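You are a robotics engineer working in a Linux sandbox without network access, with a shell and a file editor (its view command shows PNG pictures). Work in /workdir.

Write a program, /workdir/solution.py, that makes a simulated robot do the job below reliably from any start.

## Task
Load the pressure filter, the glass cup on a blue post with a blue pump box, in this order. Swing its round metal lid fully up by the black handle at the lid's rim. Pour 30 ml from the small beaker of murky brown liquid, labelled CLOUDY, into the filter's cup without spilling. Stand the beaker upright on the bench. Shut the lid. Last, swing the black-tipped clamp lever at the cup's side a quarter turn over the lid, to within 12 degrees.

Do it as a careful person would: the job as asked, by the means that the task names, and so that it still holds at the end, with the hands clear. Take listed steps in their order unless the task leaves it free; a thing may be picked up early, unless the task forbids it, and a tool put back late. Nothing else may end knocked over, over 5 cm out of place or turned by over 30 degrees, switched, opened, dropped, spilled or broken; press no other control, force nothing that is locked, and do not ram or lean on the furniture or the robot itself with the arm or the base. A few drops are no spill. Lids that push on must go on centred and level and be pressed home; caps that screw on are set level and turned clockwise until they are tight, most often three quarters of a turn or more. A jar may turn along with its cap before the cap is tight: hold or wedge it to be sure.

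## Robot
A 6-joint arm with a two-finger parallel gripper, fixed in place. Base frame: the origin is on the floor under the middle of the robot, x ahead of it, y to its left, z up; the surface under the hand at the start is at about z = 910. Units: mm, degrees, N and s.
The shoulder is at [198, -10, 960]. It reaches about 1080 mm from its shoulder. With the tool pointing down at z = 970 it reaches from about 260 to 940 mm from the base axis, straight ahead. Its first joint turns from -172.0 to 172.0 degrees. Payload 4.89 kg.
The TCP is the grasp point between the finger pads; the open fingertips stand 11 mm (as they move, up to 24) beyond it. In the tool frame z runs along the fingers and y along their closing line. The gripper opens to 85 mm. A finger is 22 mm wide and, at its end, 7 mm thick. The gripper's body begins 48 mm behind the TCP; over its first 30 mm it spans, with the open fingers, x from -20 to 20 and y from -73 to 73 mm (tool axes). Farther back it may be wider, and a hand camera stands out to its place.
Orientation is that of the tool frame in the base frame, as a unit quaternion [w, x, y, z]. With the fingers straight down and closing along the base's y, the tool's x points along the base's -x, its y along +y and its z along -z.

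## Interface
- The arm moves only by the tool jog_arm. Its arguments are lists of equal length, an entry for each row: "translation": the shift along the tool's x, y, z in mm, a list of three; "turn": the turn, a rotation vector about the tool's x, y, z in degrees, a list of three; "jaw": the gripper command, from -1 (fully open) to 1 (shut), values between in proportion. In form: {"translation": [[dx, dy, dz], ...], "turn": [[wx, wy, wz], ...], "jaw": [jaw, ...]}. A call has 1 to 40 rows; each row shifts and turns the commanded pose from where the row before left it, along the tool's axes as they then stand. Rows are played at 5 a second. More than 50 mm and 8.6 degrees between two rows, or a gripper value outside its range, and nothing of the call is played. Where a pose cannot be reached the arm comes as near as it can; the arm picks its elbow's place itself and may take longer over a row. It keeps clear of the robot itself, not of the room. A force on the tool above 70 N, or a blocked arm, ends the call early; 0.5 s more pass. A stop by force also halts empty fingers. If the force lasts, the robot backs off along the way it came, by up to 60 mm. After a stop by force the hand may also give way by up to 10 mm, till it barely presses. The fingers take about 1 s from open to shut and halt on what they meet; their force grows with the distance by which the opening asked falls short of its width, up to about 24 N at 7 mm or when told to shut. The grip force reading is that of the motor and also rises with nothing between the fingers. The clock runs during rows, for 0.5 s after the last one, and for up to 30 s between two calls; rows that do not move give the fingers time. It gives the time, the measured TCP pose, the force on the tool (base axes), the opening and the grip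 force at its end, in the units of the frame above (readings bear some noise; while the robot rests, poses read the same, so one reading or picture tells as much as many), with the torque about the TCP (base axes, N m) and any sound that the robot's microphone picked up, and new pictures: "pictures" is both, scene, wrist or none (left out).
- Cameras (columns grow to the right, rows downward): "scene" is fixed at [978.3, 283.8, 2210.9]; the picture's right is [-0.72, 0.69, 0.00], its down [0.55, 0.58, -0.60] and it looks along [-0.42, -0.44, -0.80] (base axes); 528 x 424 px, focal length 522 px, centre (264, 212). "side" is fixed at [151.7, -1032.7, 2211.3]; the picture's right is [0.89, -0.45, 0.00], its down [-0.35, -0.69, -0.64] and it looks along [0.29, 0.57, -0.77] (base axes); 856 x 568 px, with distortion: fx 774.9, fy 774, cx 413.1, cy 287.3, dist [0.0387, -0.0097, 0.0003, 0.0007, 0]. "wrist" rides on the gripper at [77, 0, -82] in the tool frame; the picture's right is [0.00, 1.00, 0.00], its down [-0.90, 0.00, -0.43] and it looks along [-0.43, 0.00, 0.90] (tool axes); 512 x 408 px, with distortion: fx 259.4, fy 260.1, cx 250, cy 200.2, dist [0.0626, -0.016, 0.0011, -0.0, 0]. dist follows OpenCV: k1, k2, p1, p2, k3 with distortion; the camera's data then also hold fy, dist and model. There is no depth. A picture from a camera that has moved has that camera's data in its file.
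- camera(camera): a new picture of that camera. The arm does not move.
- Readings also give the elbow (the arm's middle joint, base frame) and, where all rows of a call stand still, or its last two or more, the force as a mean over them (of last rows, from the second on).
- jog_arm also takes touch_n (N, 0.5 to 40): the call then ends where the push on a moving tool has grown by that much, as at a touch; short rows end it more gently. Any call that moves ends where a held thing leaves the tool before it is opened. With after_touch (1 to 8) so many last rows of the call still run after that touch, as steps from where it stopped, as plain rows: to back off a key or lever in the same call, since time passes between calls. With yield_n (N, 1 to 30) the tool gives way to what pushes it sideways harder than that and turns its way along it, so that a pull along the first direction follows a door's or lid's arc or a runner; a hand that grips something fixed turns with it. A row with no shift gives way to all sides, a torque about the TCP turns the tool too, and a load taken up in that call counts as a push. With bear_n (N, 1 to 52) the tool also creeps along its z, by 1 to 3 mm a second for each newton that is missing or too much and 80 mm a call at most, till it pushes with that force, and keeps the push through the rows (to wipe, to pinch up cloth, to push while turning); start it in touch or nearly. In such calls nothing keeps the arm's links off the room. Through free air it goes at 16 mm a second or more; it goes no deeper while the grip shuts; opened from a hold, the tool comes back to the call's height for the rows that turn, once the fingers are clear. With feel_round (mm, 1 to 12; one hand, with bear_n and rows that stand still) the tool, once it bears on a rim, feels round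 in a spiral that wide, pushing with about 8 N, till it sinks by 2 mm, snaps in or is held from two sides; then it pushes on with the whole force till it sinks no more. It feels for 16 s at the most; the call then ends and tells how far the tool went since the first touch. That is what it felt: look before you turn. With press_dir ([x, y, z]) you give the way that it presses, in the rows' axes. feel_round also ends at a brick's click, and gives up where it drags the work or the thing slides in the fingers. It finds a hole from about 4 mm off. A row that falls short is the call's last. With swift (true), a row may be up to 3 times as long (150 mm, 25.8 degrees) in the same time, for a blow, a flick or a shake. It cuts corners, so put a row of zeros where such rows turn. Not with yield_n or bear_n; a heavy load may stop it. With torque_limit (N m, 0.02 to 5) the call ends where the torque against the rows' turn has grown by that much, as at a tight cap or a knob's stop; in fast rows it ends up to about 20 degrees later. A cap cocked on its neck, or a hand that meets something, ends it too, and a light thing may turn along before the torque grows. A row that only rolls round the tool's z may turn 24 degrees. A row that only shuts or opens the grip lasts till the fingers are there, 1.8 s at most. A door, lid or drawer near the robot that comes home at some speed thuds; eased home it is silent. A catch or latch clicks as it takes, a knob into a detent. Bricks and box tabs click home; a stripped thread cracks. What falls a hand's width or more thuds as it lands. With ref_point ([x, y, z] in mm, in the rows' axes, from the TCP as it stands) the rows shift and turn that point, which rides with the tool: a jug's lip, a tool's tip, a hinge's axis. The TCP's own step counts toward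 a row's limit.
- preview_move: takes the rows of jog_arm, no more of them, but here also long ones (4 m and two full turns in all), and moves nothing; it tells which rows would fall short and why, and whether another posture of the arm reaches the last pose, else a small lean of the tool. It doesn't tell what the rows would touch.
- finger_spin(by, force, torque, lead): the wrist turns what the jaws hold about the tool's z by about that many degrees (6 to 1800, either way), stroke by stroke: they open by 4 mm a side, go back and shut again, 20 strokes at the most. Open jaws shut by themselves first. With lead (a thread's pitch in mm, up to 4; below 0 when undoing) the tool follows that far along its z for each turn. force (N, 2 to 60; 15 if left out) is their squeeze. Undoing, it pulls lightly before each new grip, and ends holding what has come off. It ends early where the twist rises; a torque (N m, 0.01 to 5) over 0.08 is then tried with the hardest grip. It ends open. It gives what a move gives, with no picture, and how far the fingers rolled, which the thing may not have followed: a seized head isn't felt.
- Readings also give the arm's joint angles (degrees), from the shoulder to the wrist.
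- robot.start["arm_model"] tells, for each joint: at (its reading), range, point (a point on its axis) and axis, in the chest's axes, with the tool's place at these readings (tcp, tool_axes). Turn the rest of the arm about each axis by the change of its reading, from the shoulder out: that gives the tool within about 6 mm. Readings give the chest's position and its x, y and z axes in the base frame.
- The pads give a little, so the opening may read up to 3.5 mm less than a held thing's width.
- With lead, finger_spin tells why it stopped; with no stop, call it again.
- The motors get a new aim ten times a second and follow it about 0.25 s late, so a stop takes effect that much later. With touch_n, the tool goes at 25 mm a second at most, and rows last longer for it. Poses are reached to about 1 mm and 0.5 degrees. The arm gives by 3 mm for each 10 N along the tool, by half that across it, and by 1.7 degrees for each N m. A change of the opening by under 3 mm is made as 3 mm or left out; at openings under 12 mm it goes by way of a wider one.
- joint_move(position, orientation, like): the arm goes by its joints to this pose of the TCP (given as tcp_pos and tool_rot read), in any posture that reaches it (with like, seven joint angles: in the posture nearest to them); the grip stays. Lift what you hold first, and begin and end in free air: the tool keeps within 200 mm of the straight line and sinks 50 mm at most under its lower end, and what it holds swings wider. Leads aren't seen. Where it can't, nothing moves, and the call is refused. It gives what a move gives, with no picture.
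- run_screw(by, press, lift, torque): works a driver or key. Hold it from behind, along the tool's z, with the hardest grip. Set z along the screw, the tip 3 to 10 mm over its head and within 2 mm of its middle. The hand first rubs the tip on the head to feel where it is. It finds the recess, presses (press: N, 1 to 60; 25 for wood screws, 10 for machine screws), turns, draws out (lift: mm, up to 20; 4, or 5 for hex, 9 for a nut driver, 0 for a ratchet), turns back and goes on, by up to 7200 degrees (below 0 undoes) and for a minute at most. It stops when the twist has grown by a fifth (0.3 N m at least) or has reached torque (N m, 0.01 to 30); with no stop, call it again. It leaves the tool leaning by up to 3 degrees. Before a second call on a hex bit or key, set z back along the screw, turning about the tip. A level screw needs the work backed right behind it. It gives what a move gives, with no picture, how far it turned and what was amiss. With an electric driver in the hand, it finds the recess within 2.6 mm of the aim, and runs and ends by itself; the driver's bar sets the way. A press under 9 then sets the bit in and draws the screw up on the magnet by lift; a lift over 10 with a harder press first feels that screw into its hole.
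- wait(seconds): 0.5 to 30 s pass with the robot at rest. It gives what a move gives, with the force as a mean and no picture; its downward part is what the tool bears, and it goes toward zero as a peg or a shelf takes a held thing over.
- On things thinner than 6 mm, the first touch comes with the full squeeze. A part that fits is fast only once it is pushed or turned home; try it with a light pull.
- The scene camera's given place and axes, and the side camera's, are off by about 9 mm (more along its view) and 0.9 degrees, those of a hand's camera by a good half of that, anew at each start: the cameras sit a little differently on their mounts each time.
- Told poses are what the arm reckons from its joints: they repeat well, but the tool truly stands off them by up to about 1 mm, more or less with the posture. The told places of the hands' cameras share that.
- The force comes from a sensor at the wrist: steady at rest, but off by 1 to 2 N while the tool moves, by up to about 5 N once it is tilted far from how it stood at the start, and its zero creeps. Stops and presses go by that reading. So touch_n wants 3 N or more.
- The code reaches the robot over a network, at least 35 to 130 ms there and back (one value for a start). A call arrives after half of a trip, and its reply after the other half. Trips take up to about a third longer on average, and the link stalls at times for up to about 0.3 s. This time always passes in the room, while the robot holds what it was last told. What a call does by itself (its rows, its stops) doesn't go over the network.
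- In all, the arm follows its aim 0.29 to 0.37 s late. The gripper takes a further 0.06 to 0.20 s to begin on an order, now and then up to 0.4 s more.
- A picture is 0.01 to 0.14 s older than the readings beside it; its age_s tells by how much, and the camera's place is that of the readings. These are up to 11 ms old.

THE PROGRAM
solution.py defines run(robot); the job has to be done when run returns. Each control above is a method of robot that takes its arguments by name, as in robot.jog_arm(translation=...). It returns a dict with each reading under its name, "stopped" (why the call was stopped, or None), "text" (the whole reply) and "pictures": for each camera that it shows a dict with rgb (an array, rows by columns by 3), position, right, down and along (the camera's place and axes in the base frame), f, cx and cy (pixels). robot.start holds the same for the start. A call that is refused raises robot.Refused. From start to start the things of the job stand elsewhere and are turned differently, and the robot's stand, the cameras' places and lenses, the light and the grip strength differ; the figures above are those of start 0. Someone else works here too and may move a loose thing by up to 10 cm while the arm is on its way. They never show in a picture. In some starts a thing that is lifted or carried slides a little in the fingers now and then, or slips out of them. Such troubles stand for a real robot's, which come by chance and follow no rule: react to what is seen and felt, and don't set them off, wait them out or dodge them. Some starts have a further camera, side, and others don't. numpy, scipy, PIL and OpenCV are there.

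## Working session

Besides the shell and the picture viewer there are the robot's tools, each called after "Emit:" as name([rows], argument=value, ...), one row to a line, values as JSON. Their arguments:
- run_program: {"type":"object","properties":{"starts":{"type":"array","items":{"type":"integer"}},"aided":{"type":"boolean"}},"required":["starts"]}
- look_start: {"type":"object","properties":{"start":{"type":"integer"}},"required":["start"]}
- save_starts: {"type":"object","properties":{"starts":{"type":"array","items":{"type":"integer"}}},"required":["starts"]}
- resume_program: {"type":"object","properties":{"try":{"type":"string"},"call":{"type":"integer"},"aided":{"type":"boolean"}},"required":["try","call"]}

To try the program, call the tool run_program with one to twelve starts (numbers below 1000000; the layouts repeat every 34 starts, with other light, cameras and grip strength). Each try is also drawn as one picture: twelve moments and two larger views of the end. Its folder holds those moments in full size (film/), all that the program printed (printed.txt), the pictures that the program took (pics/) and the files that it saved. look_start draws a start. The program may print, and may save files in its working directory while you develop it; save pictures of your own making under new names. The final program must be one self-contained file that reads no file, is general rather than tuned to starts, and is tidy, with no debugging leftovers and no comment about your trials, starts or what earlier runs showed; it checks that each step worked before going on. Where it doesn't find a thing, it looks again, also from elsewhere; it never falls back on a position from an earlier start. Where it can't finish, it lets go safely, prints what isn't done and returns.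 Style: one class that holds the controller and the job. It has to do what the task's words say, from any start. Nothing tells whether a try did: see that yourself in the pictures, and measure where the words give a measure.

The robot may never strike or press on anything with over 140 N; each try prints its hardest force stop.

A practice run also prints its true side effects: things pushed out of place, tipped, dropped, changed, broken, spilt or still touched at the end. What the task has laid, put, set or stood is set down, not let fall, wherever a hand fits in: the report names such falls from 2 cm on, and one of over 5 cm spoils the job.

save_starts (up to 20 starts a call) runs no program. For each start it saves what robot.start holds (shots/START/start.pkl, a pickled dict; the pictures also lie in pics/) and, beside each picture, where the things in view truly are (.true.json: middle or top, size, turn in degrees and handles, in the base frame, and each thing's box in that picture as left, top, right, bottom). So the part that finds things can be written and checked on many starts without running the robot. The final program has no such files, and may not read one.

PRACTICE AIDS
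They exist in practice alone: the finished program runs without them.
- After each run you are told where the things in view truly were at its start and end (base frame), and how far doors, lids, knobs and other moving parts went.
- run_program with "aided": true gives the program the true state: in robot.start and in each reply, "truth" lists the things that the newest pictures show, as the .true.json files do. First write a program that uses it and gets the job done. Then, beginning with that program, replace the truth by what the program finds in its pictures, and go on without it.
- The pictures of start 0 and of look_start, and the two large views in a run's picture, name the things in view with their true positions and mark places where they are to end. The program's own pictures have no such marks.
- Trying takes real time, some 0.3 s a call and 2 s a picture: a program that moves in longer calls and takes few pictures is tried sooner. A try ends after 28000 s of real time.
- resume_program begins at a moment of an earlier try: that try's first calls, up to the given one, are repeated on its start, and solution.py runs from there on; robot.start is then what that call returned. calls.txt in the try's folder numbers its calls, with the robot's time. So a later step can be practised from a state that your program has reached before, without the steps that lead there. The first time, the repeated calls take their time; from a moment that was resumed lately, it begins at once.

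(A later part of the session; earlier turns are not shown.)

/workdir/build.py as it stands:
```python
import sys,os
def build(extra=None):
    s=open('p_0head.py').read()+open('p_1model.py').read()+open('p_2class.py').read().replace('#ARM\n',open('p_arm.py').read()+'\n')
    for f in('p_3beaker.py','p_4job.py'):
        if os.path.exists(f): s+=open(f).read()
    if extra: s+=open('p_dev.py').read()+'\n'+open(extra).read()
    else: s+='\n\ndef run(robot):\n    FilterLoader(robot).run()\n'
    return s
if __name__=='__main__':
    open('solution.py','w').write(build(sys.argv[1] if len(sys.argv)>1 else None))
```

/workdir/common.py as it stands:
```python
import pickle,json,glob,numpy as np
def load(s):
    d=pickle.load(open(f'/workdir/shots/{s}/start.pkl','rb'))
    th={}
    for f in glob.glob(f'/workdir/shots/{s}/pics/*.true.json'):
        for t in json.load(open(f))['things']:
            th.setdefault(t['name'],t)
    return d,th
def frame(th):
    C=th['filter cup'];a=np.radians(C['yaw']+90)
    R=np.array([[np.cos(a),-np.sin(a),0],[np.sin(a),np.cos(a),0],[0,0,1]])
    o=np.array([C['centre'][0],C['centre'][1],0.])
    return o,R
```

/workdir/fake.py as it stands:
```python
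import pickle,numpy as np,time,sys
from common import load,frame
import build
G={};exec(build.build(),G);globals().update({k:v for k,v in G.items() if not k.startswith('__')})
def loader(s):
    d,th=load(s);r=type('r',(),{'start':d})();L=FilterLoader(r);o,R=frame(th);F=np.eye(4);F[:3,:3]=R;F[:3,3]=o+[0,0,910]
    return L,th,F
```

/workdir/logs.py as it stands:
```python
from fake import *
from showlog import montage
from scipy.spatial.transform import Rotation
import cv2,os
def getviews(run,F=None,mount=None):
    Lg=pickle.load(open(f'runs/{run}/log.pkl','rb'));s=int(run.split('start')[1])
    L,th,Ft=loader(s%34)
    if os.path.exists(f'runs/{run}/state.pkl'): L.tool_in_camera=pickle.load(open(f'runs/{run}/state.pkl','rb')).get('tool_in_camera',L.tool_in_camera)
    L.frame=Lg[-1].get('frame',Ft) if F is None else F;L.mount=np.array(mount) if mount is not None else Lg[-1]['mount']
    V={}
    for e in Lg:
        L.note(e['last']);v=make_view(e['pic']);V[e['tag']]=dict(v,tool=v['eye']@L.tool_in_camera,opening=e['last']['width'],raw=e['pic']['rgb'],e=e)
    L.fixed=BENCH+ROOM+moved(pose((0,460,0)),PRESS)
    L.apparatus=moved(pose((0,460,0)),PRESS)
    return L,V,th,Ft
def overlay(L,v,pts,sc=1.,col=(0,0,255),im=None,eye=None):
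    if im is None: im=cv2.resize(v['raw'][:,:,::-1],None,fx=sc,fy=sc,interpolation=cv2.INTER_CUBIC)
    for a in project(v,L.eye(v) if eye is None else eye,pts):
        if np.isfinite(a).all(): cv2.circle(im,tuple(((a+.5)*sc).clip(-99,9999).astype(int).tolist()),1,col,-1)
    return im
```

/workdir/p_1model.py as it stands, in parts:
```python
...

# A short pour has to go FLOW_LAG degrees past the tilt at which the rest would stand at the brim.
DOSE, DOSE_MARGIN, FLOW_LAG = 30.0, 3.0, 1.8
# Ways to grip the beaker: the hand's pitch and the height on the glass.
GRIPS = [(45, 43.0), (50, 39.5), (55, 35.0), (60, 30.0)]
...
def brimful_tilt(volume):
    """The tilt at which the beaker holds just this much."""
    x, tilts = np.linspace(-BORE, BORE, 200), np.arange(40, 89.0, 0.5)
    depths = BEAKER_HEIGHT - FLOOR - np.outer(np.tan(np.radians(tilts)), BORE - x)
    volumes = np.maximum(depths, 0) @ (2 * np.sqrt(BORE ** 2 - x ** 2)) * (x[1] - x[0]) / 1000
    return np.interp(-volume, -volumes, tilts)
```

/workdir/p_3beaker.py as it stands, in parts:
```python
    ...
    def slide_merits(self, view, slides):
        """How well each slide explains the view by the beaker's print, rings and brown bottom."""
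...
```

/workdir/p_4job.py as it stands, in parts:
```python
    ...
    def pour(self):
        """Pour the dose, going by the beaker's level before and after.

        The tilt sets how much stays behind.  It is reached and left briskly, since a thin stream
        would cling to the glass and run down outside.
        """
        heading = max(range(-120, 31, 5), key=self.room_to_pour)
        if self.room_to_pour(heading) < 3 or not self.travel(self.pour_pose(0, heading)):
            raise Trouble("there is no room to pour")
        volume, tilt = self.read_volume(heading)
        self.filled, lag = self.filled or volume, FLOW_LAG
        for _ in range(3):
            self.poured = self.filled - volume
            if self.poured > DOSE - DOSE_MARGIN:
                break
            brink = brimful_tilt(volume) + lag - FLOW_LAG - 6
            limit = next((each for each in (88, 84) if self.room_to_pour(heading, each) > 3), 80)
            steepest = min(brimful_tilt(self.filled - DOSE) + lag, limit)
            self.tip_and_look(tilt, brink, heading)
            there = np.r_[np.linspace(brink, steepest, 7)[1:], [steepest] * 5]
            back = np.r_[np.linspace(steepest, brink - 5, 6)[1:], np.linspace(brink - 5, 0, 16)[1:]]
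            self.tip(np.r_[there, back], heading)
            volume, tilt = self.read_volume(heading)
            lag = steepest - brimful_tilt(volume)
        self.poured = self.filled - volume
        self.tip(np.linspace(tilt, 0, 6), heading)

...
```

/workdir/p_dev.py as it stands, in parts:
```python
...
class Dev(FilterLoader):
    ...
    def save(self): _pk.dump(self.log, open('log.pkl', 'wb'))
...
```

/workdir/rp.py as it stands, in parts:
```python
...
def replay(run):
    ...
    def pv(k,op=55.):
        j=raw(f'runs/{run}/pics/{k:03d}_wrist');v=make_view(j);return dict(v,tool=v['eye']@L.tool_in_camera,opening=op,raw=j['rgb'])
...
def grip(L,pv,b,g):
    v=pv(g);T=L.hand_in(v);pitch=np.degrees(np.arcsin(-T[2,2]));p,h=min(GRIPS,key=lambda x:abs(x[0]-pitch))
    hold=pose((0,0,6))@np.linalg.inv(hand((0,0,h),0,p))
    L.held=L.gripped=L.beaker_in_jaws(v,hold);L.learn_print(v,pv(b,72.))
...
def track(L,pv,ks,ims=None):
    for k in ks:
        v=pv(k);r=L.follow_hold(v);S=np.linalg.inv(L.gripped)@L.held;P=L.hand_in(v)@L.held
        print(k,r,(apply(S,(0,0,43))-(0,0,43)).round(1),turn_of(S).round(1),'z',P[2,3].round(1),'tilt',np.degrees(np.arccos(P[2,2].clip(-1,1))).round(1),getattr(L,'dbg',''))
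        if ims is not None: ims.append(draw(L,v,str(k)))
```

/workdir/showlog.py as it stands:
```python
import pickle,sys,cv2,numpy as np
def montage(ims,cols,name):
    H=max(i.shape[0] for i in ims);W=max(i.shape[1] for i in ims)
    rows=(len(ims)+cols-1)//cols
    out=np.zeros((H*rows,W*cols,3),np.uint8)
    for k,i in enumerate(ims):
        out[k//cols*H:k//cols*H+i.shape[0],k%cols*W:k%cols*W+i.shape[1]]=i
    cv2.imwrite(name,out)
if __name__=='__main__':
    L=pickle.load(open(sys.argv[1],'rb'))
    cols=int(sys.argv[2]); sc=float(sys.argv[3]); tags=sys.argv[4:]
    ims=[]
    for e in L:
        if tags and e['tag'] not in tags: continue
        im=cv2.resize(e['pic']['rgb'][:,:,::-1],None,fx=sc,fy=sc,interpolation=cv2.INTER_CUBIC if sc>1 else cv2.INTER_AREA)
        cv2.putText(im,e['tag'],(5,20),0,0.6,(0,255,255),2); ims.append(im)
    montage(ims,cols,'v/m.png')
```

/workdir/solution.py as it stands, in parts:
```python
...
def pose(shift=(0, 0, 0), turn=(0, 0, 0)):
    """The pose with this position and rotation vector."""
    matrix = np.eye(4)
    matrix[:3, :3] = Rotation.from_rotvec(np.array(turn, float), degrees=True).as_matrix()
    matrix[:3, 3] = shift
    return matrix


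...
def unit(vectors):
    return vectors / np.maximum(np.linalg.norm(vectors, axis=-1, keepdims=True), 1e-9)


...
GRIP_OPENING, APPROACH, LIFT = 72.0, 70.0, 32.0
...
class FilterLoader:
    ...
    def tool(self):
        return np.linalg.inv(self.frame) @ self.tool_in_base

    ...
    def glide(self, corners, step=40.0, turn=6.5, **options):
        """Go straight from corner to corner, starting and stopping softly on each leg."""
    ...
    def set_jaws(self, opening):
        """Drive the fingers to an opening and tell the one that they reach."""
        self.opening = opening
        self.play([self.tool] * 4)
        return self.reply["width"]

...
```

View /workdir/v/m.png

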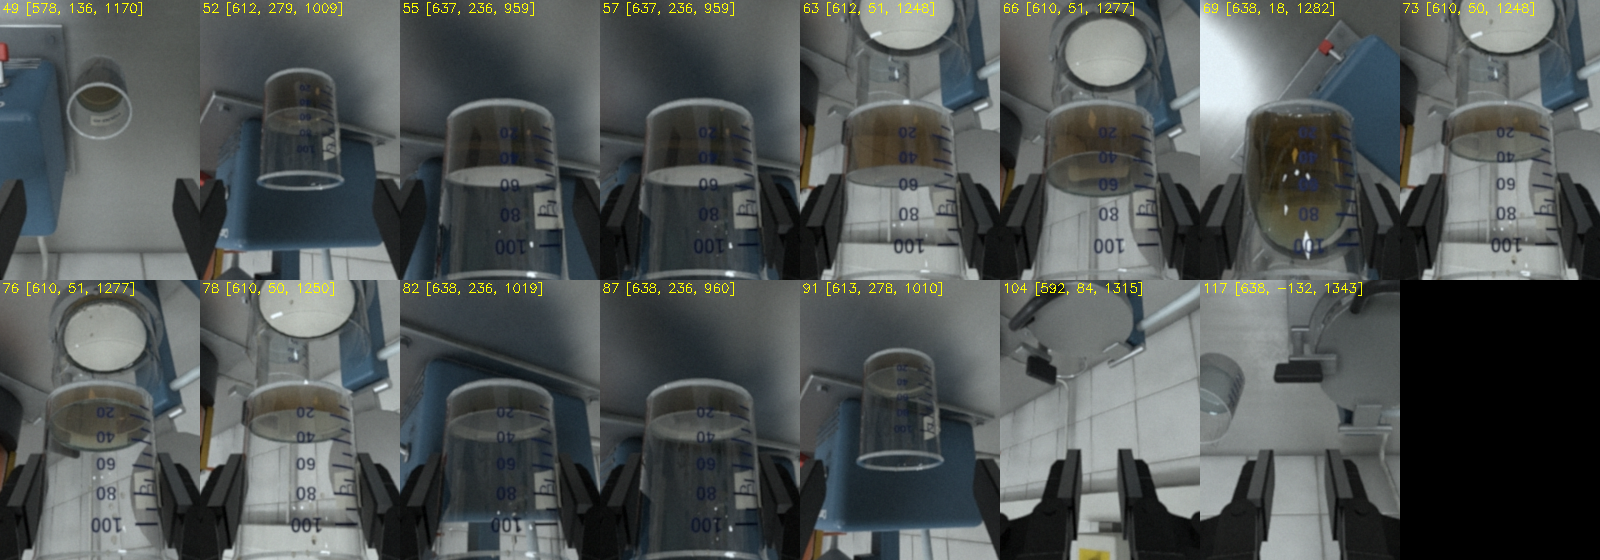

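```bash
cd /workdir && cat t39.py; python3 t39.py 024_start135:63,73; cat x7.py; cat p_dev.py | cut -c1-200
```

```text
import sys,cv2
from showlog import montage
ims=[]
for a in sys.argv[1:]:
    run,ks=a.split(':')
    for k in ks.split(','):
        im=cv2.imread(f'runs/{run}/pics/{int(k):03d}_wrist.png')[200:280,190:310]
        im=cv2.resize(im,None,fx=6,fy=6,interpolation=cv2.INTER_CUBIC)
        for y in range(200,280,10): cv2.putText(im,str(y),(0,(y-200)*6+7),0,.4,(0,255,255),1);cv2.line(im,(28,(y-200)*6+3),(40,(y-200)*6+3),(0,255,255))
        ims.append(im)
montage(ims,2,'v/m.png')
class Staged(Dev):
    done=set()
    def once(self,k):
        if k in self.done: return False
        self.done.add(k); return True
    def take_beaker(self):
        if self.once('belief'):
            self.beaker=self.beaker+(-50,-75,0); print('  staged belief',self.beaker.round(0))
        super().take_beaker(); print('  taken at',self.beaker.round(0),self.reply['time_s'])
    def lose(self):
        self.glide([pose((0,0,-LIFT))@self.tool],step=10); h=self.held; self.held=None
        self.set_jaws(70); self.glide([pose((0,0,LIFT+30))@self.tool],step=12); self.set_jaws(0)
        self.held=h; print('  staged loss'); self.feel_grip()
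    def pour(self):
        global DOSE
        if self.once('lose'): self.lose()
        DOSE=24.; super().pour(); DOSE=30.
        print('  first',self.poured); super().pour()
    def stand_beaker(self):
        super().stand_beaker()
        if self.once('again'):
            self.beaker=None; self.find_beaker(); print('  refound',self.beaker.round(0))
def run(robot):
    global QUIET; QUIET=True
    d=Staged(robot)
    try: d.run()
    except Exception as e:
        import traceback;print('EXC',repr(e),[(f.name,f.lineno) for f in traceback.extract_tb(e.__traceback__)])
    finally: d.save()


import pickle as _pk, time as _tm
class Dev(FilterLoader):
    def __init__(self, robot):
        self.log = []; self.tag = ''; self.T = {}
        super().__init__(robot)
        self.keep_truth(robot.start)
    @property
    def force(self): return self.frame[:3, :3].T @ self.reply["contact_force"]
    def keep_truth(self, r):
        for t in r.get('truth') or []: self.T[t['name']] = t
    def picture(self):
        t0 = _tm.time(); r = self.robot.camera(camera='wrist'); self.keep_truth(r); TIMES.append(_tm.time() - t0)
        import inspect
        names = [f.function for f in inspect.stack()[1:4]]
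        self.log.append(dict(tag=f"{len(self.log)}_{self.tag or (names[1] if names[0] in ('look_at', 'look_over') else names[0])}", pic=r['pictures']['wrist'], last={k: v for k, v in self.reply.items(
                             truth=r.get('truth'), frame=self.frame.copy(), mount=self.mount.copy(), beaker=self.beaker, held=self.held))
        view = make_view(r['pictures']['wrist'])
        return dict(view, tool=view['eye'] @ self.tool_in_camera, opening=self.reply['width'])
    def fit(self, views, *a, **k):
        p, s = super().fit(views, *a, **k)
        if VERB: print('  fit', len(views), p[:3, 3].round(1), turn_of(p).round(1), round(s, 2))
        return p, s
    def play(self, poses, **k):
        ok = super().play(poses, **k)
        if not ok and not ('touch_n' in k and self.reply['stopped'] and QUIET):
            print('  short', len(poses), k, 'want', poses[-1][:3, 3].round(1), 'got', self.tool[:3, 3].round(1), 'F', self.force.round(1), repr(self.reply['text'].split('time_s')[0][:300]), self.reply
        return ok
    def passable(self, c):
        ok = super().passable(c)
        if not ok and TIMES: print('  preview', self.robot.preview_move(**self.rows(c))['text'][:110])
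        return ok
    def true_hold(self):
        e = self.log[-1]; tool = make_view(e['pic'])['eye'] @ self.tool_in_camera
        bs = [(apply(np.linalg.inv(tool), t['centre']), t['tilt']) for t in e['truth'] or [] if 'beaker' in t['name']]
        return min(bs, key=lambda b: np.linalg.norm(b[0])) if bs else None
    def follow_hold(self, view):
        old = self.held; r = super().follow_hold(view); t = self.true_hold(); self.log[-1]['fitted'] = self.held
        B = self.tool @ self.held; tilt = np.degrees(np.arccos(B[2, 2].clip(-1, 1))); M = np.linalg.inv(old) @ self.held
        if t is not None: err = self.held[:3, :3].T @ (apply(self.held, (0, 0, 36)) - t[0])
        if r or (t is not None and (np.abs(err).max() > 2.5 or abs(tilt - t[1]) > 1.5)):
            print('  hold', self.log[-1]['tag'][:6], 'slid', (apply(M, (0, 0, 43)) - (0, 0, 43)).round(1), turn_of(M)[1].round(1), 'tilt', round(tilt, 1), *(('true', t[1], 'err', err.round(1)) if t el
        return r
    def read_volume(self, heading):
        r = super().read_volume(heading); print('  vol', round(r[0], 1), r[1], 't', self.reply['time_s'], 'h', heading); self.h = heading
        _dump(self, f'state{len(self.log)}.pkl'); return r
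    def measure_lid(self):
        r = super().measure_lid(); print('  lid', round(r, 1)); return r
    def measure_clamp(self):
        r = super().measure_clamp(); print('  clamp', round(r, 1)); return r
    def state(self, tag):
        print(tag, 't', self.reply['time_s'], self.tool[:3, 3].round(1), 'F', self.force.round(1), 'T', self.reply['torque'], 'w', self.reply['width'], self.reply['grasp_force'], self.reply['stopped']
    def save(self): _pk.dump(self.log, open('log.pkl', 'wb'))
VERB = QUIET = False; TIMES = []
def _dump(d, name='state.pkl'):
    _pk.dump({k: v for k, v in d.__dict__.items() if k not in ('robot', 'log', 'views', 'reply')}, open(name, 'wb'))
def resumed(robot, path):
    d = Dev.__new__(Dev); d.__dict__.update(_pk.load(open(path, 'rb'))); d.robot = robot; d.log = []; d.note(robot.start); return d
```

View /workdir/v/m.png

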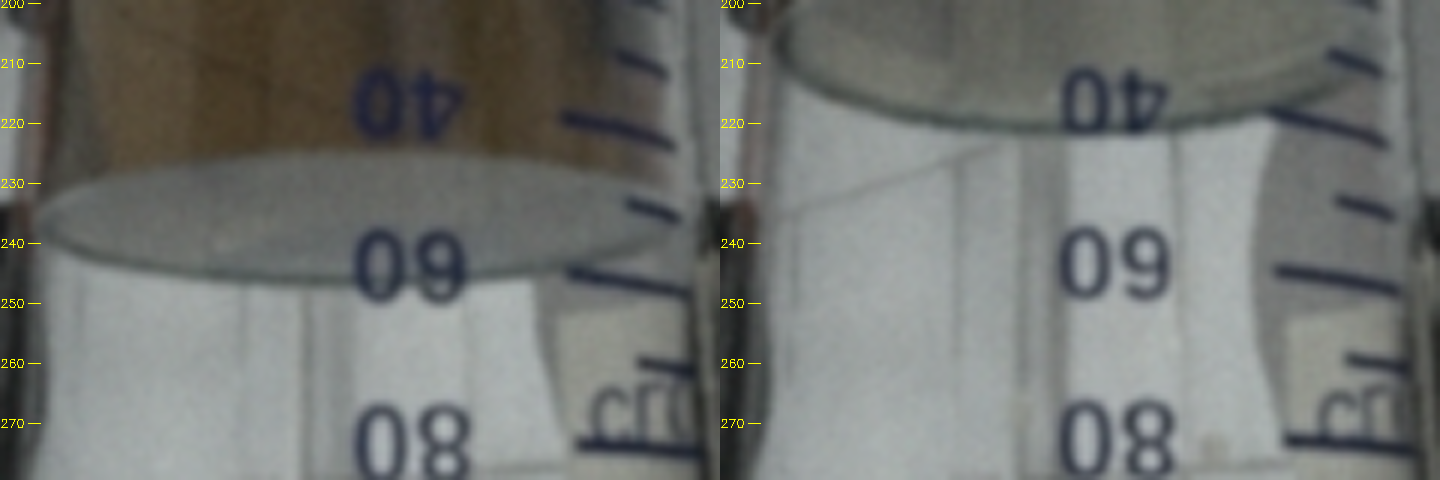

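```bash
cd /workdir && cat > t45.py <<'E'
import sys,cv2
from showlog import montage
ims=[]
for a in sys.argv[1:]:
    run,ks=a.split(':')
    for k in ks.split(','):
        im=cv2.imread(f'runs/{run}/pics/{int(k):03d}_wrist.png')[155:265,190:310]
        im=cv2.resize(im,None,fx=5,fy=5,interpolation=cv2.INTER_CUBIC)
        for y in range(160,265,10): cv2.putText(im,str(y),(0,(y-155)*5+7),0,.4,(0,255,255),1);cv2.line(im,(28,(y-155)*5+2),(40,(y-155)*5+2),(0,255,255))
        ims.append(im)
montage(ims,2,'v/m.png')
E
python3 t45.py 024_start135:63,73
```

```text
(no output)
```

View /workdir/v/m.png

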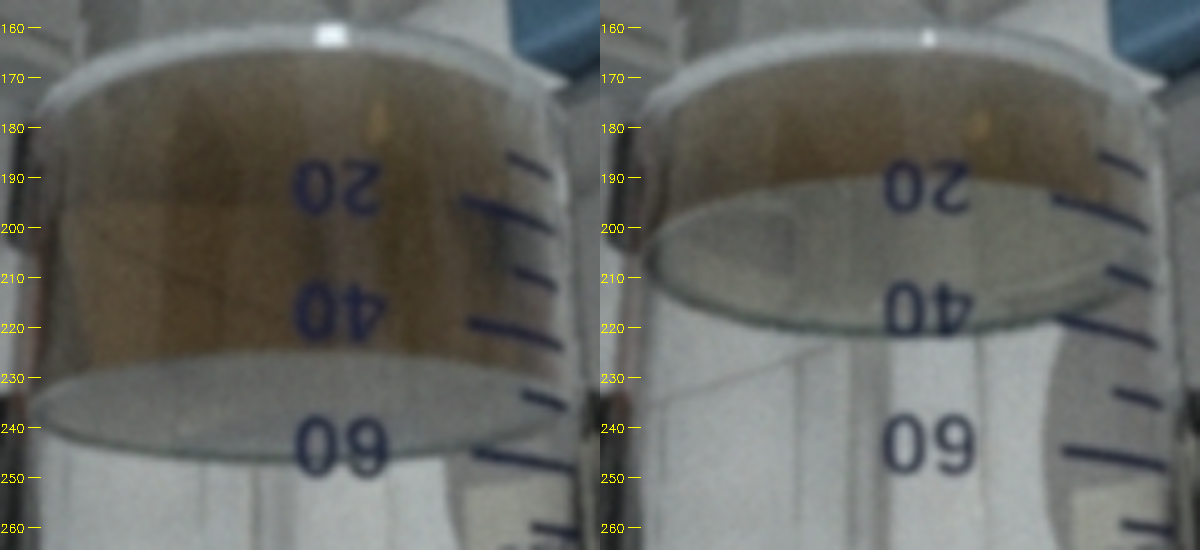

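```bash
cd /workdir && cat > t46.py <<'E'
from rp import *
run=sys.argv[1];L,pv,ks=replay(run);ims=[];print(L.mount.round(1),ks)
b,g=map(int,sys.argv[2].split(','));grip(L,pv,b,g)
for k in map(int,sys.argv[3].split(',')):
    v=pv(k);m=L.slide_merits(v,L.slide[None])[0];track(L,pv,(k,),ims);print('    merit',m.round(2),L.slide_merits(v,L.slide[None])[0].round(2))
montage(ims,6,'v/m.png')
E
python3 t46.py 024_start135 52,57 63,66,69,73,76,78
```

```text
[-0.7  2.4 -7.2  0.3  0.3  0.4] [0, 3, 7, 11, 14, 19, 23, 26, 30, 44, 49, 52, 55, 57, 63, 66, 69, 73, 76, 78, 82, 87, 91, 104, 117]
63 False [0. 0. 0.] [-0.  0.  0.] z 289.0 tilt 0.1 
    merit 1.25 1.25
66 False [0. 0. 0.] [-0.  0.  0.] z 294.3 tilt 12.1 
    merit 1.13 1.13
69 False [0. 0. 0.] [-0.  0.  0.] z 248.4 tilt 55.1 
    merit 0.79 0.79
73 False [-0.   0.  -0.1] [-0.2 -0.5  0. ] z 288.9 tilt 0.6 
    merit 0.65 1.28
76 False [-0.   0.  -0.1] [-0.2 -0.5  0. ] z 294.3 tilt 11.9 
    merit 1.12 1.12
78 False [-0.   0.  -0.1] [-0.2 -0.5  0. ] z 289.5 tilt 0.3 
    merit 1.32 1.32
```

```bash
cd /workdir && cp solution.py cand_024.py && cat > x10.py <<'E'
class Staged(Dev):
    slides=[(0,40),(-8,24)]
    def take_beaker(self):
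        super().take_beaker(); print('  taken at',self.beaker.round(0),self.reply['time_s'])
        if self.slides:
            back,up=self.slides.pop(0); h=self.held
            self.glide([pose((0,0,-LIFT))@self.tool],step=10); self.held=None
            way=unit(self.tool[:3,2]*(1,1,0))
            self.set_jaws(66); self.glide([pose(back*way+(0,0,up))@self.tool],step=12); w=self.set_jaws(0)
            self.held=h; print('  staged slide',back,up,w)
            self.glide([pose((0,0,10))@self.tool],step=10)
    def lower_beaker(self):
        super().lower_beaker(); print('  lowered',(self.tool@self.held)[:3,3].round(1),self.reply['time_s'])
    def pour(self):
        global DOSE,DOSE_MARGIN
        DOSE,DOSE_MARGIN=28.,3.; super().pour(); DOSE,DOSE_MARGIN=30.,.5
        print('  first',self.poured); super().pour()
def run(robot):
    global QUIET; QUIET=True
    d=Staged(robot)
    try: d.run()
    except Exception as e:
        import traceback;print('EXC',repr(e),[(f.name,f.lineno) for f in traceback.extract_tb(e.__traceback__)])
    finally: d.save()
E
python3 build.py x10.py
```

```text
(no output)
```

Emit:
run_program(starts=[135], aided=true)

```text
start 135: the program ran to its end; ended at 372 s after 176 calls; force stops 0; side effects: none; picture: runs/025_start135/film.png
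truly, at the start (base frame, mm): lid of the pressure filter middle [719.0, -70.0, 1147.0], turned to -0.0 degrees (shut 0.0, open 100.0); small beaker middle [696.0, 134.0, 946.0], turned -171.0 degrees; filter cup middle [720.0, -70.0, 1109.0], turned -90.0 degrees; lid clamp of the pressure filter middle [716.0, -133.0, 1164.0], turned to 0.0 degrees (shut 0.0, open 90.0)
truly, at the end (base frame, mm): lid of the pressure filter middle [719.0, -70.0, 1147.0], turned to -0.0 degrees (shut 0.0, open 100.0); small beaker middle [700.0, 133.0, 946.0], turned -167.0 degrees; filter cup middle [720.0, -70.0, 1109.0], turned -90.0 degrees; lid clamp of the pressure filter middle [720.0, -128.0, 1164.0], turned to 89.6 degrees (shut 0.0, open 90.0); filter pad middle [720.0, -70.0, 1087.0], turned 90.0 degrees; power dial of the extraction isolator middle [968.0, -320.0, 1420.0], turned to 90.0 degrees (shut 0.0, open 90.0); pump switch of the pressure filter middle [651.0, 55.0, 971.0], turned to -0.0 degrees (shut 0.0, open 50.0); measuring jug middle [871.0, -280.0, 975.0], turned -180.0 degrees; head of the copper still middle [700.0, -541.0, 1204.0], turned to -0.0 degrees (shut 0.0, open 92.0)
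truly, parts that move: lid of the pressure filter turns from 0 (shut) to 100 (open) degrees: -0 at the start, -0 to 100 on the way, -0 at the end; lid clamp of the pressure filter turns from 0 (shut) to 90 (open) degrees: 0 at the start, 0 to 89.6 on the way, 89.6 at the end; pump switch of the pressure filter turns from 0 (shut) to 50 (open) degrees: -0 at the start, -0 to -0 on the way, -0 at the end; power dial of the extraction isolator turns from 0 (shut) to 90 (open) degrees: 90 at the start, 90 to 90 on the way, 90 at the end; platen of the peel press slides from 0 (shut) to 100 (open) mm: 0 at the start, 0 to 0 on the way, 0 at the end; handwheel of the peel press turns from 0 (shut) to 1080 (open) degrees: 0 at the start, 0 to 0 on the way, 0 at the end; head of the copper still turns from 0 (shut) to 92 (open) degrees: -0 at the start, -0 to -0 on the way, -0 at the end
  lid 99.7
  taken at [-23. 204.   0.] 88.9
  staged slide 0 40 54.7
  hold 13_tip slid [ -0.3   0.4 -40.6] 0.0 tilt 0.4 true 0 err [-1.1 -0.2  0.1]
  lowered [-2.28e+01  2.04e+02  2.00e-01] 129.0
  taken at [-23. 203.   0.] 152.7
  short 6 {} want [-25.9 206.6  46.6] got [-25.6 208.3  62.1] F [ 0.2  3.  31.9] '' None
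  staged slide -8 24 54.0
  hold 22_tip slid [  7.   -0.1 -24.1] -2.8 tilt 2.7 true 3 err [-0.6 -0.  -0.1]
  lowered [-21.8 204.1   0.3] 193.7
  taken at [-22. 204.   0.] 217.6
  vol 45.8 12 t 230.9 h -50
  vol 18.0 12 t 254.6 h -50
  first 27.791486799414557
  vol 18.0 12 t 267.1 h -50
  vol 14.0 12 t 290.9 h -50
  lowered [-18.8 203.2   0.5] 314.1
  lid -0.3
  clamp 89.6
31.8 ml are poured, the beaker stands, and the lid is shut and clamped.
Not done: the dose is more than 0 ml off the 30 ml asked for.
```

```bash
cd /workdir; grep -h "vol\|first\|poured" runs/017_start112/printed.txt runs/018_start112/printed.txt; for r in runs/01[3-9]* runs/02*; do echo "$r $(grep -h 'poured' $r/printed.txt | cut -c1-8) $(grep -h '  vol' $r/printed.txt | awk '{printf $2" "}')"; done; python3 -c "
from fake import *
for v in (46,40,22,20,18,16,14,12,10): print(v,brimful_tilt(v).round(2))"
```

```text
  vol 45.4 12 t 127.5 h -55
  vol 21.1 12 t 150.3 h -55
  first 24.341509127763086
  vol 20.9 12 t 162.0 h -55
  vol 14.2 12 t 184.1 h -55
Done: 31.2 ml poured, the beaker stands, the lid is shut and clamped.
runs/013_start33 Done: 27 48.7 21.3 
runs/014_start13 Done: 37 45.4 8.4 
runs/014_start18  
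runs/014_start27  
runs/014_start4 Done: 38 45.2 6.3 
runs/015_start13 Done: 31 45.6 14.0 
runs/015_start18 Done: 30 45.4 15.3 
runs/015_start27 Done: 29 45.0 15.1 
runs/016_start102 Done: 30 45.6 15.5 
runs/016_start104 Done: 28 46.6 17.8 
runs/016_start105 Done: 29 46.4 16.9 
runs/016_start107 Done: 28 45.8 16.9 
runs/016_start108 Done: 30 45.6 15.5 
runs/016_start109 Done: 30 45.8 15.7 
runs/016_start110 Done: 28 45.8 16.9 
runs/016_start111 Done: 30 45.8 15.1 
runs/017_start112 Done: 31 45.4 21.1 20.9 14.2 
runs/018_start112  
runs/019_start113 28.9 ml  
runs/020_start114 30.1 ml  
runs/020_start116 29.7 ml  
runs/020_start117 29.9 ml  
runs/020_start118 29.3 ml  
runs/020_start119 29.1 ml  
runs/020_start121 29.3 ml  
runs/021_start122 29.3 ml  
runs/021_start123 29.3 ml  
runs/021_start124 30.1 ml  
runs/021_start125 30.1 ml  
runs/021_start126 29.7 ml  
runs/021_start127 29.3 ml  
runs/021_start128 29.5 ml  
runs/022_start126 29.9 ml  45.4 15.5 
runs/023_start103 29.9 ml  
runs/023_start106 29.7 ml  
runs/023_start130 29.9 ml  
runs/023_start131 29.7 ml  
runs/023_start132 29.5 ml  
runs/023_start133 30.7 ml  
runs/023_start134 30.1 ml  
runs/023_start135  
runs/024_start135 28.0 ml  
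runs/025_start135 31.8 ml  45.8 18.0 18.0 14.0 
46 61.02
40 63.63
22 72.4
20 73.5
18 74.64
16 75.82
14 77.05
12 78.34
10 79.69
```

```bash
cd /workdir && python3 - <<'E'
p=open('p_1model.py').read()
p=p.replace('''# A short pour has to go FLOW_LAG degrees past the tilt at which the rest would stand at the brim.
DOSE, DOSE_MARGIN, FLOW_LAG = 30.0, 3.0, 1.8
''','''DOSE, DOSE_MARGIN = 30.0, 2.0
# A short pour has to go FLOW_LAG degrees past the tilt at which the rest would stand at the brim.
# A top-up, with less to run off in the same time, needs TOP_UP_EASE degrees less of that.
FLOW_LAG, TOP_UP_EASE = 2.0, 0.8
''')
open('p_1model.py','w').write(p)
p=open('p_4job.py').read()
p=p.replace("lag = steepest - brimful_tilt(volume)\n","lag = steepest - brimful_tilt(volume) - TOP_UP_EASE\n")
open('p_4job.py','w').write(p)
E
cat > x11.py <<'E'
class Staged(Dev):
    def read_volume(self,heading):
        global DOSE,DOSE_MARGIN
        r=super().read_volume(heading)
        if self.filled is not None and self.filled-r[0]>10 and DOSE<30: DOSE,DOSE_MARGIN=self.filled-r[0]+2.05,2.;print('  now dose',DOSE); DOSE=max(DOSE,30.)
        return r
def run(robot):
    global QUIET,DOSE; QUIET=True; DOSE=27.8
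    d=Staged(robot)
    try: d.run()
    except Exception as e:
        import traceback;print('EXC',repr(e),[(f.name,f.lineno) for f in traceback.extract_tb(e.__traceback__)])
    finally: print('  dose',DOSE); d.save()
E
python3 build.py x11.py
```

```text
(no output)
```

Emit:
run_program(starts=[1,27], aided=true)

```text
start 1: the program ran to its end; ended at 224 s after 101 calls; force stops 0; side effects: none; picture: runs/026_start1/film.png
truly, at the start (base frame, mm): lid of the pressure filter middle [619.0, 230.0, 1147.0], turned to -0.0 degrees (shut 0.0, open 100.0); small beaker middle [439.0, 660.0, 946.0], turned 76.0 degrees; filter cup middle [620.0, 230.0, 1109.0], turned -90.0 degrees; extraction bench worktop top [638.0, 975.0, 910.0], turned -90.0 degrees; lid clamp of the pressure filter middle [615.0, 167.0, 1164.0], turned to 0.0 degrees (shut 0.0, open 90.0); head of the copper still middle [600.0, -241.0, 1204.0], turned to -0.0 degrees (shut 0.0, open 92.0)
truly, at the end (base frame, mm): lid of the pressure filter middle [619.0, 230.0, 1147.0], turned to -0.0 degrees (shut 0.0, open 100.0); small beaker middle [441.0, 663.0, 946.0], turned 74.0 degrees; filter cup middle [620.0, 230.0, 1109.0], turned -90.0 degrees; extraction bench worktop top [638.0, 975.0, 910.0], turned -90.0 degrees; lid clamp of the pressure filter middle [620.0, 172.0, 1164.0], turned to 89.6 degrees (shut 0.0, open 90.0); filter pad middle [620.0, 230.0, 1092.0], turned 90.0 degrees; power dial of the extraction isolator middle [868.0, -20.0, 1420.0], turned to 90.0 degrees (shut 0.0, open 90.0); measuring jug middle [771.0, 20.0, 975.0], turned -180.0 degrees; pump switch of the pressure filter middle [551.0, 355.0, 971.0], turned to -0.0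 degrees (shut 0.0, open 50.0); head of the copper still middle [600.0, -241.0, 1204.0], turned to -0.0 degrees (shut 0.0, open 92.0); small beaker middle [446.0, -20.0, 946.0], turned 90.0 degrees
truly, parts that move: lid of the pressure filter turns from 0 (shut) to 100 (open) degrees: -0 at the start, -0 to 100 on the way, -0 at the end; lid clamp of the pressure filter turns from 0 (shut) to 90 (open) degrees: 0 at the start, 0 to 89.6 on the way, 89.6 at the end; head of the copper still turns from 0 (shut) to 92 (open) degrees: -0 at the start, -0 to -0 on the way, -0 at the end; pump switch of the pressure filter turns from 0 (shut) to 50 (open) degrees: -0 at the start, -0 to -0 on the way, -0 at the end; power dial of the extraction isolator turns from 0 (shut) to 90 (open) degrees: 90 at the start, 90 to 90 on the way, 90 at the end; platen of the peel press slides from 0 (shut) to 100 (open) mm: 0 at the start, 0 to 0 on the way, 0 at the end; handwheel of the peel press turns from 0 (shut) to 1080 (open) degrees: 0 at the start, 0 to 0 on the way, 0 at the end; top right extraction bench drawer slides from 0 (shut) to 475 (open) mm: 0 at the start, 0 to 0 on the way, 0 at the end
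  lid 99.7
  vol 45.6 12 t 97.0 h -50
  vol 17.1 12 t 119.9 h -50
  now dose 30.608148504225987
  vol 14.8 12 t 143.2 h -50
  lid -0.4
  clamp 89.9
30.9 ml are poured, the beaker stands, and the lid is shut and clamped.
  dose 30.608148504225987

start 27: the program ran to its end; ended at 235 s after 104 calls; force stops 0; side effects: none; picture: runs/026_start27/film.png
truly, at the start (base frame, mm): lid of the pressure filter middle [459.0, -487.0, 1147.0], turned to -0.0 degrees (shut 0.0, open 100.0); small beaker middle [738.0, -431.0, 946.0], turned -2.0 degrees; filter cup middle [460.0, -488.0, 1109.0], turned -135.0 degrees; extraction bench worktop top [999.0, 26.0, 910.0], turned -135.0 degrees; lid clamp of the pressure filter middle [412.0, -529.0, 1164.0], turned to 0.0 degrees (shut 0.0, open 90.0); filter pad middle [460.0, -488.0, 1084.0], turned 45.0 degrees
truly, at the end (base frame, mm): lid of the pressure filter middle [459.0, -487.0, 1147.0], turned to -0.0 degrees (shut 0.0, open 100.0); small beaker middle [738.0, -431.0, 946.0], turned 6.0 degrees; filter cup middle [460.0, -488.0, 1109.0], turned -135.0 degrees; lid clamp of the pressure filter middle [418.0, -529.0, 1164.0], turned to 89.7 degrees (shut 0.0, open 90.0); filter pad middle [459.0, -487.0, 1092.0], turned 45.0 degrees; power dial of the extraction isolator middle [458.0, -840.0, 1420.0], turned to 90.0 degrees (shut 0.0, open 90.0); measuring jug middle [417.0, -743.0, 975.0], turned 135.0 degrees; pump switch of the pressure filter middle [499.0, -351.0, 971.0], turned to -0.0 degrees (shut 0.0, open 50.0); small beaker middle [193.0, -575.0, 946.0], turned 45.0 degrees; head of the copper still middle [112.0, -807.0, 1204.0], turned to -0.0 degrees (shut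 0.0, open 92.0)
truly, parts that move: lid of the pressure filter turns from 0 (shut) to 100 (open) degrees: -0 at the start, -0 to 100 on the way, -0 at the end; lid clamp of the pressure filter turns from 0 (shut) to 90 (open) degrees: 0 at the start, 0 to 89.7 on the way, 89.7 at the end; pump switch of the pressure filter turns from 0 (shut) to 50 (open) degrees: -0 at the start, -0 to -0 on the way, -0 at the end; power dial of the extraction isolator turns from 0 (shut) to 90 (open) degrees: 90 at the start, 90 to 90 on the way, 90 at the end; platen of the peel press slides from 0 (shut) to 100 (open) mm: 0 at the start, 0 to 0 on the way, 0 at the end; handwheel of the peel press turns from 0 (shut) to 1080 (open) degrees: 0 at the start, 0 to 0 on the way, 0 at the end; head of the copper still turns from 0 (shut) to 92 (open) degrees: -0 at the start, -0 to -0 on the way, -0 at the end
  lid 99.6
  vol 45.0 12 t 103.6 h -55
  vol 16.5 12 t 126.9 h -55
  now dose 30.608148504225994
  vol 14.6 12 t 150.8 h -55
  lid -0.2
  clamp 91.6
30.5 ml are poured, the beaker stands, and the lid is shut and clamped.
  dose 30.608148504225994
```

```bash
cd /workdir && python3 build.py && cp solution.py cand_027.py && grep -c "dbg\|pickle\|open(" solution.py; awk 'length>108{print FNR": "length}' solution.py; python3 -c "import ast;ast.parse(open('solution.py').read())"
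```

```text
0
```

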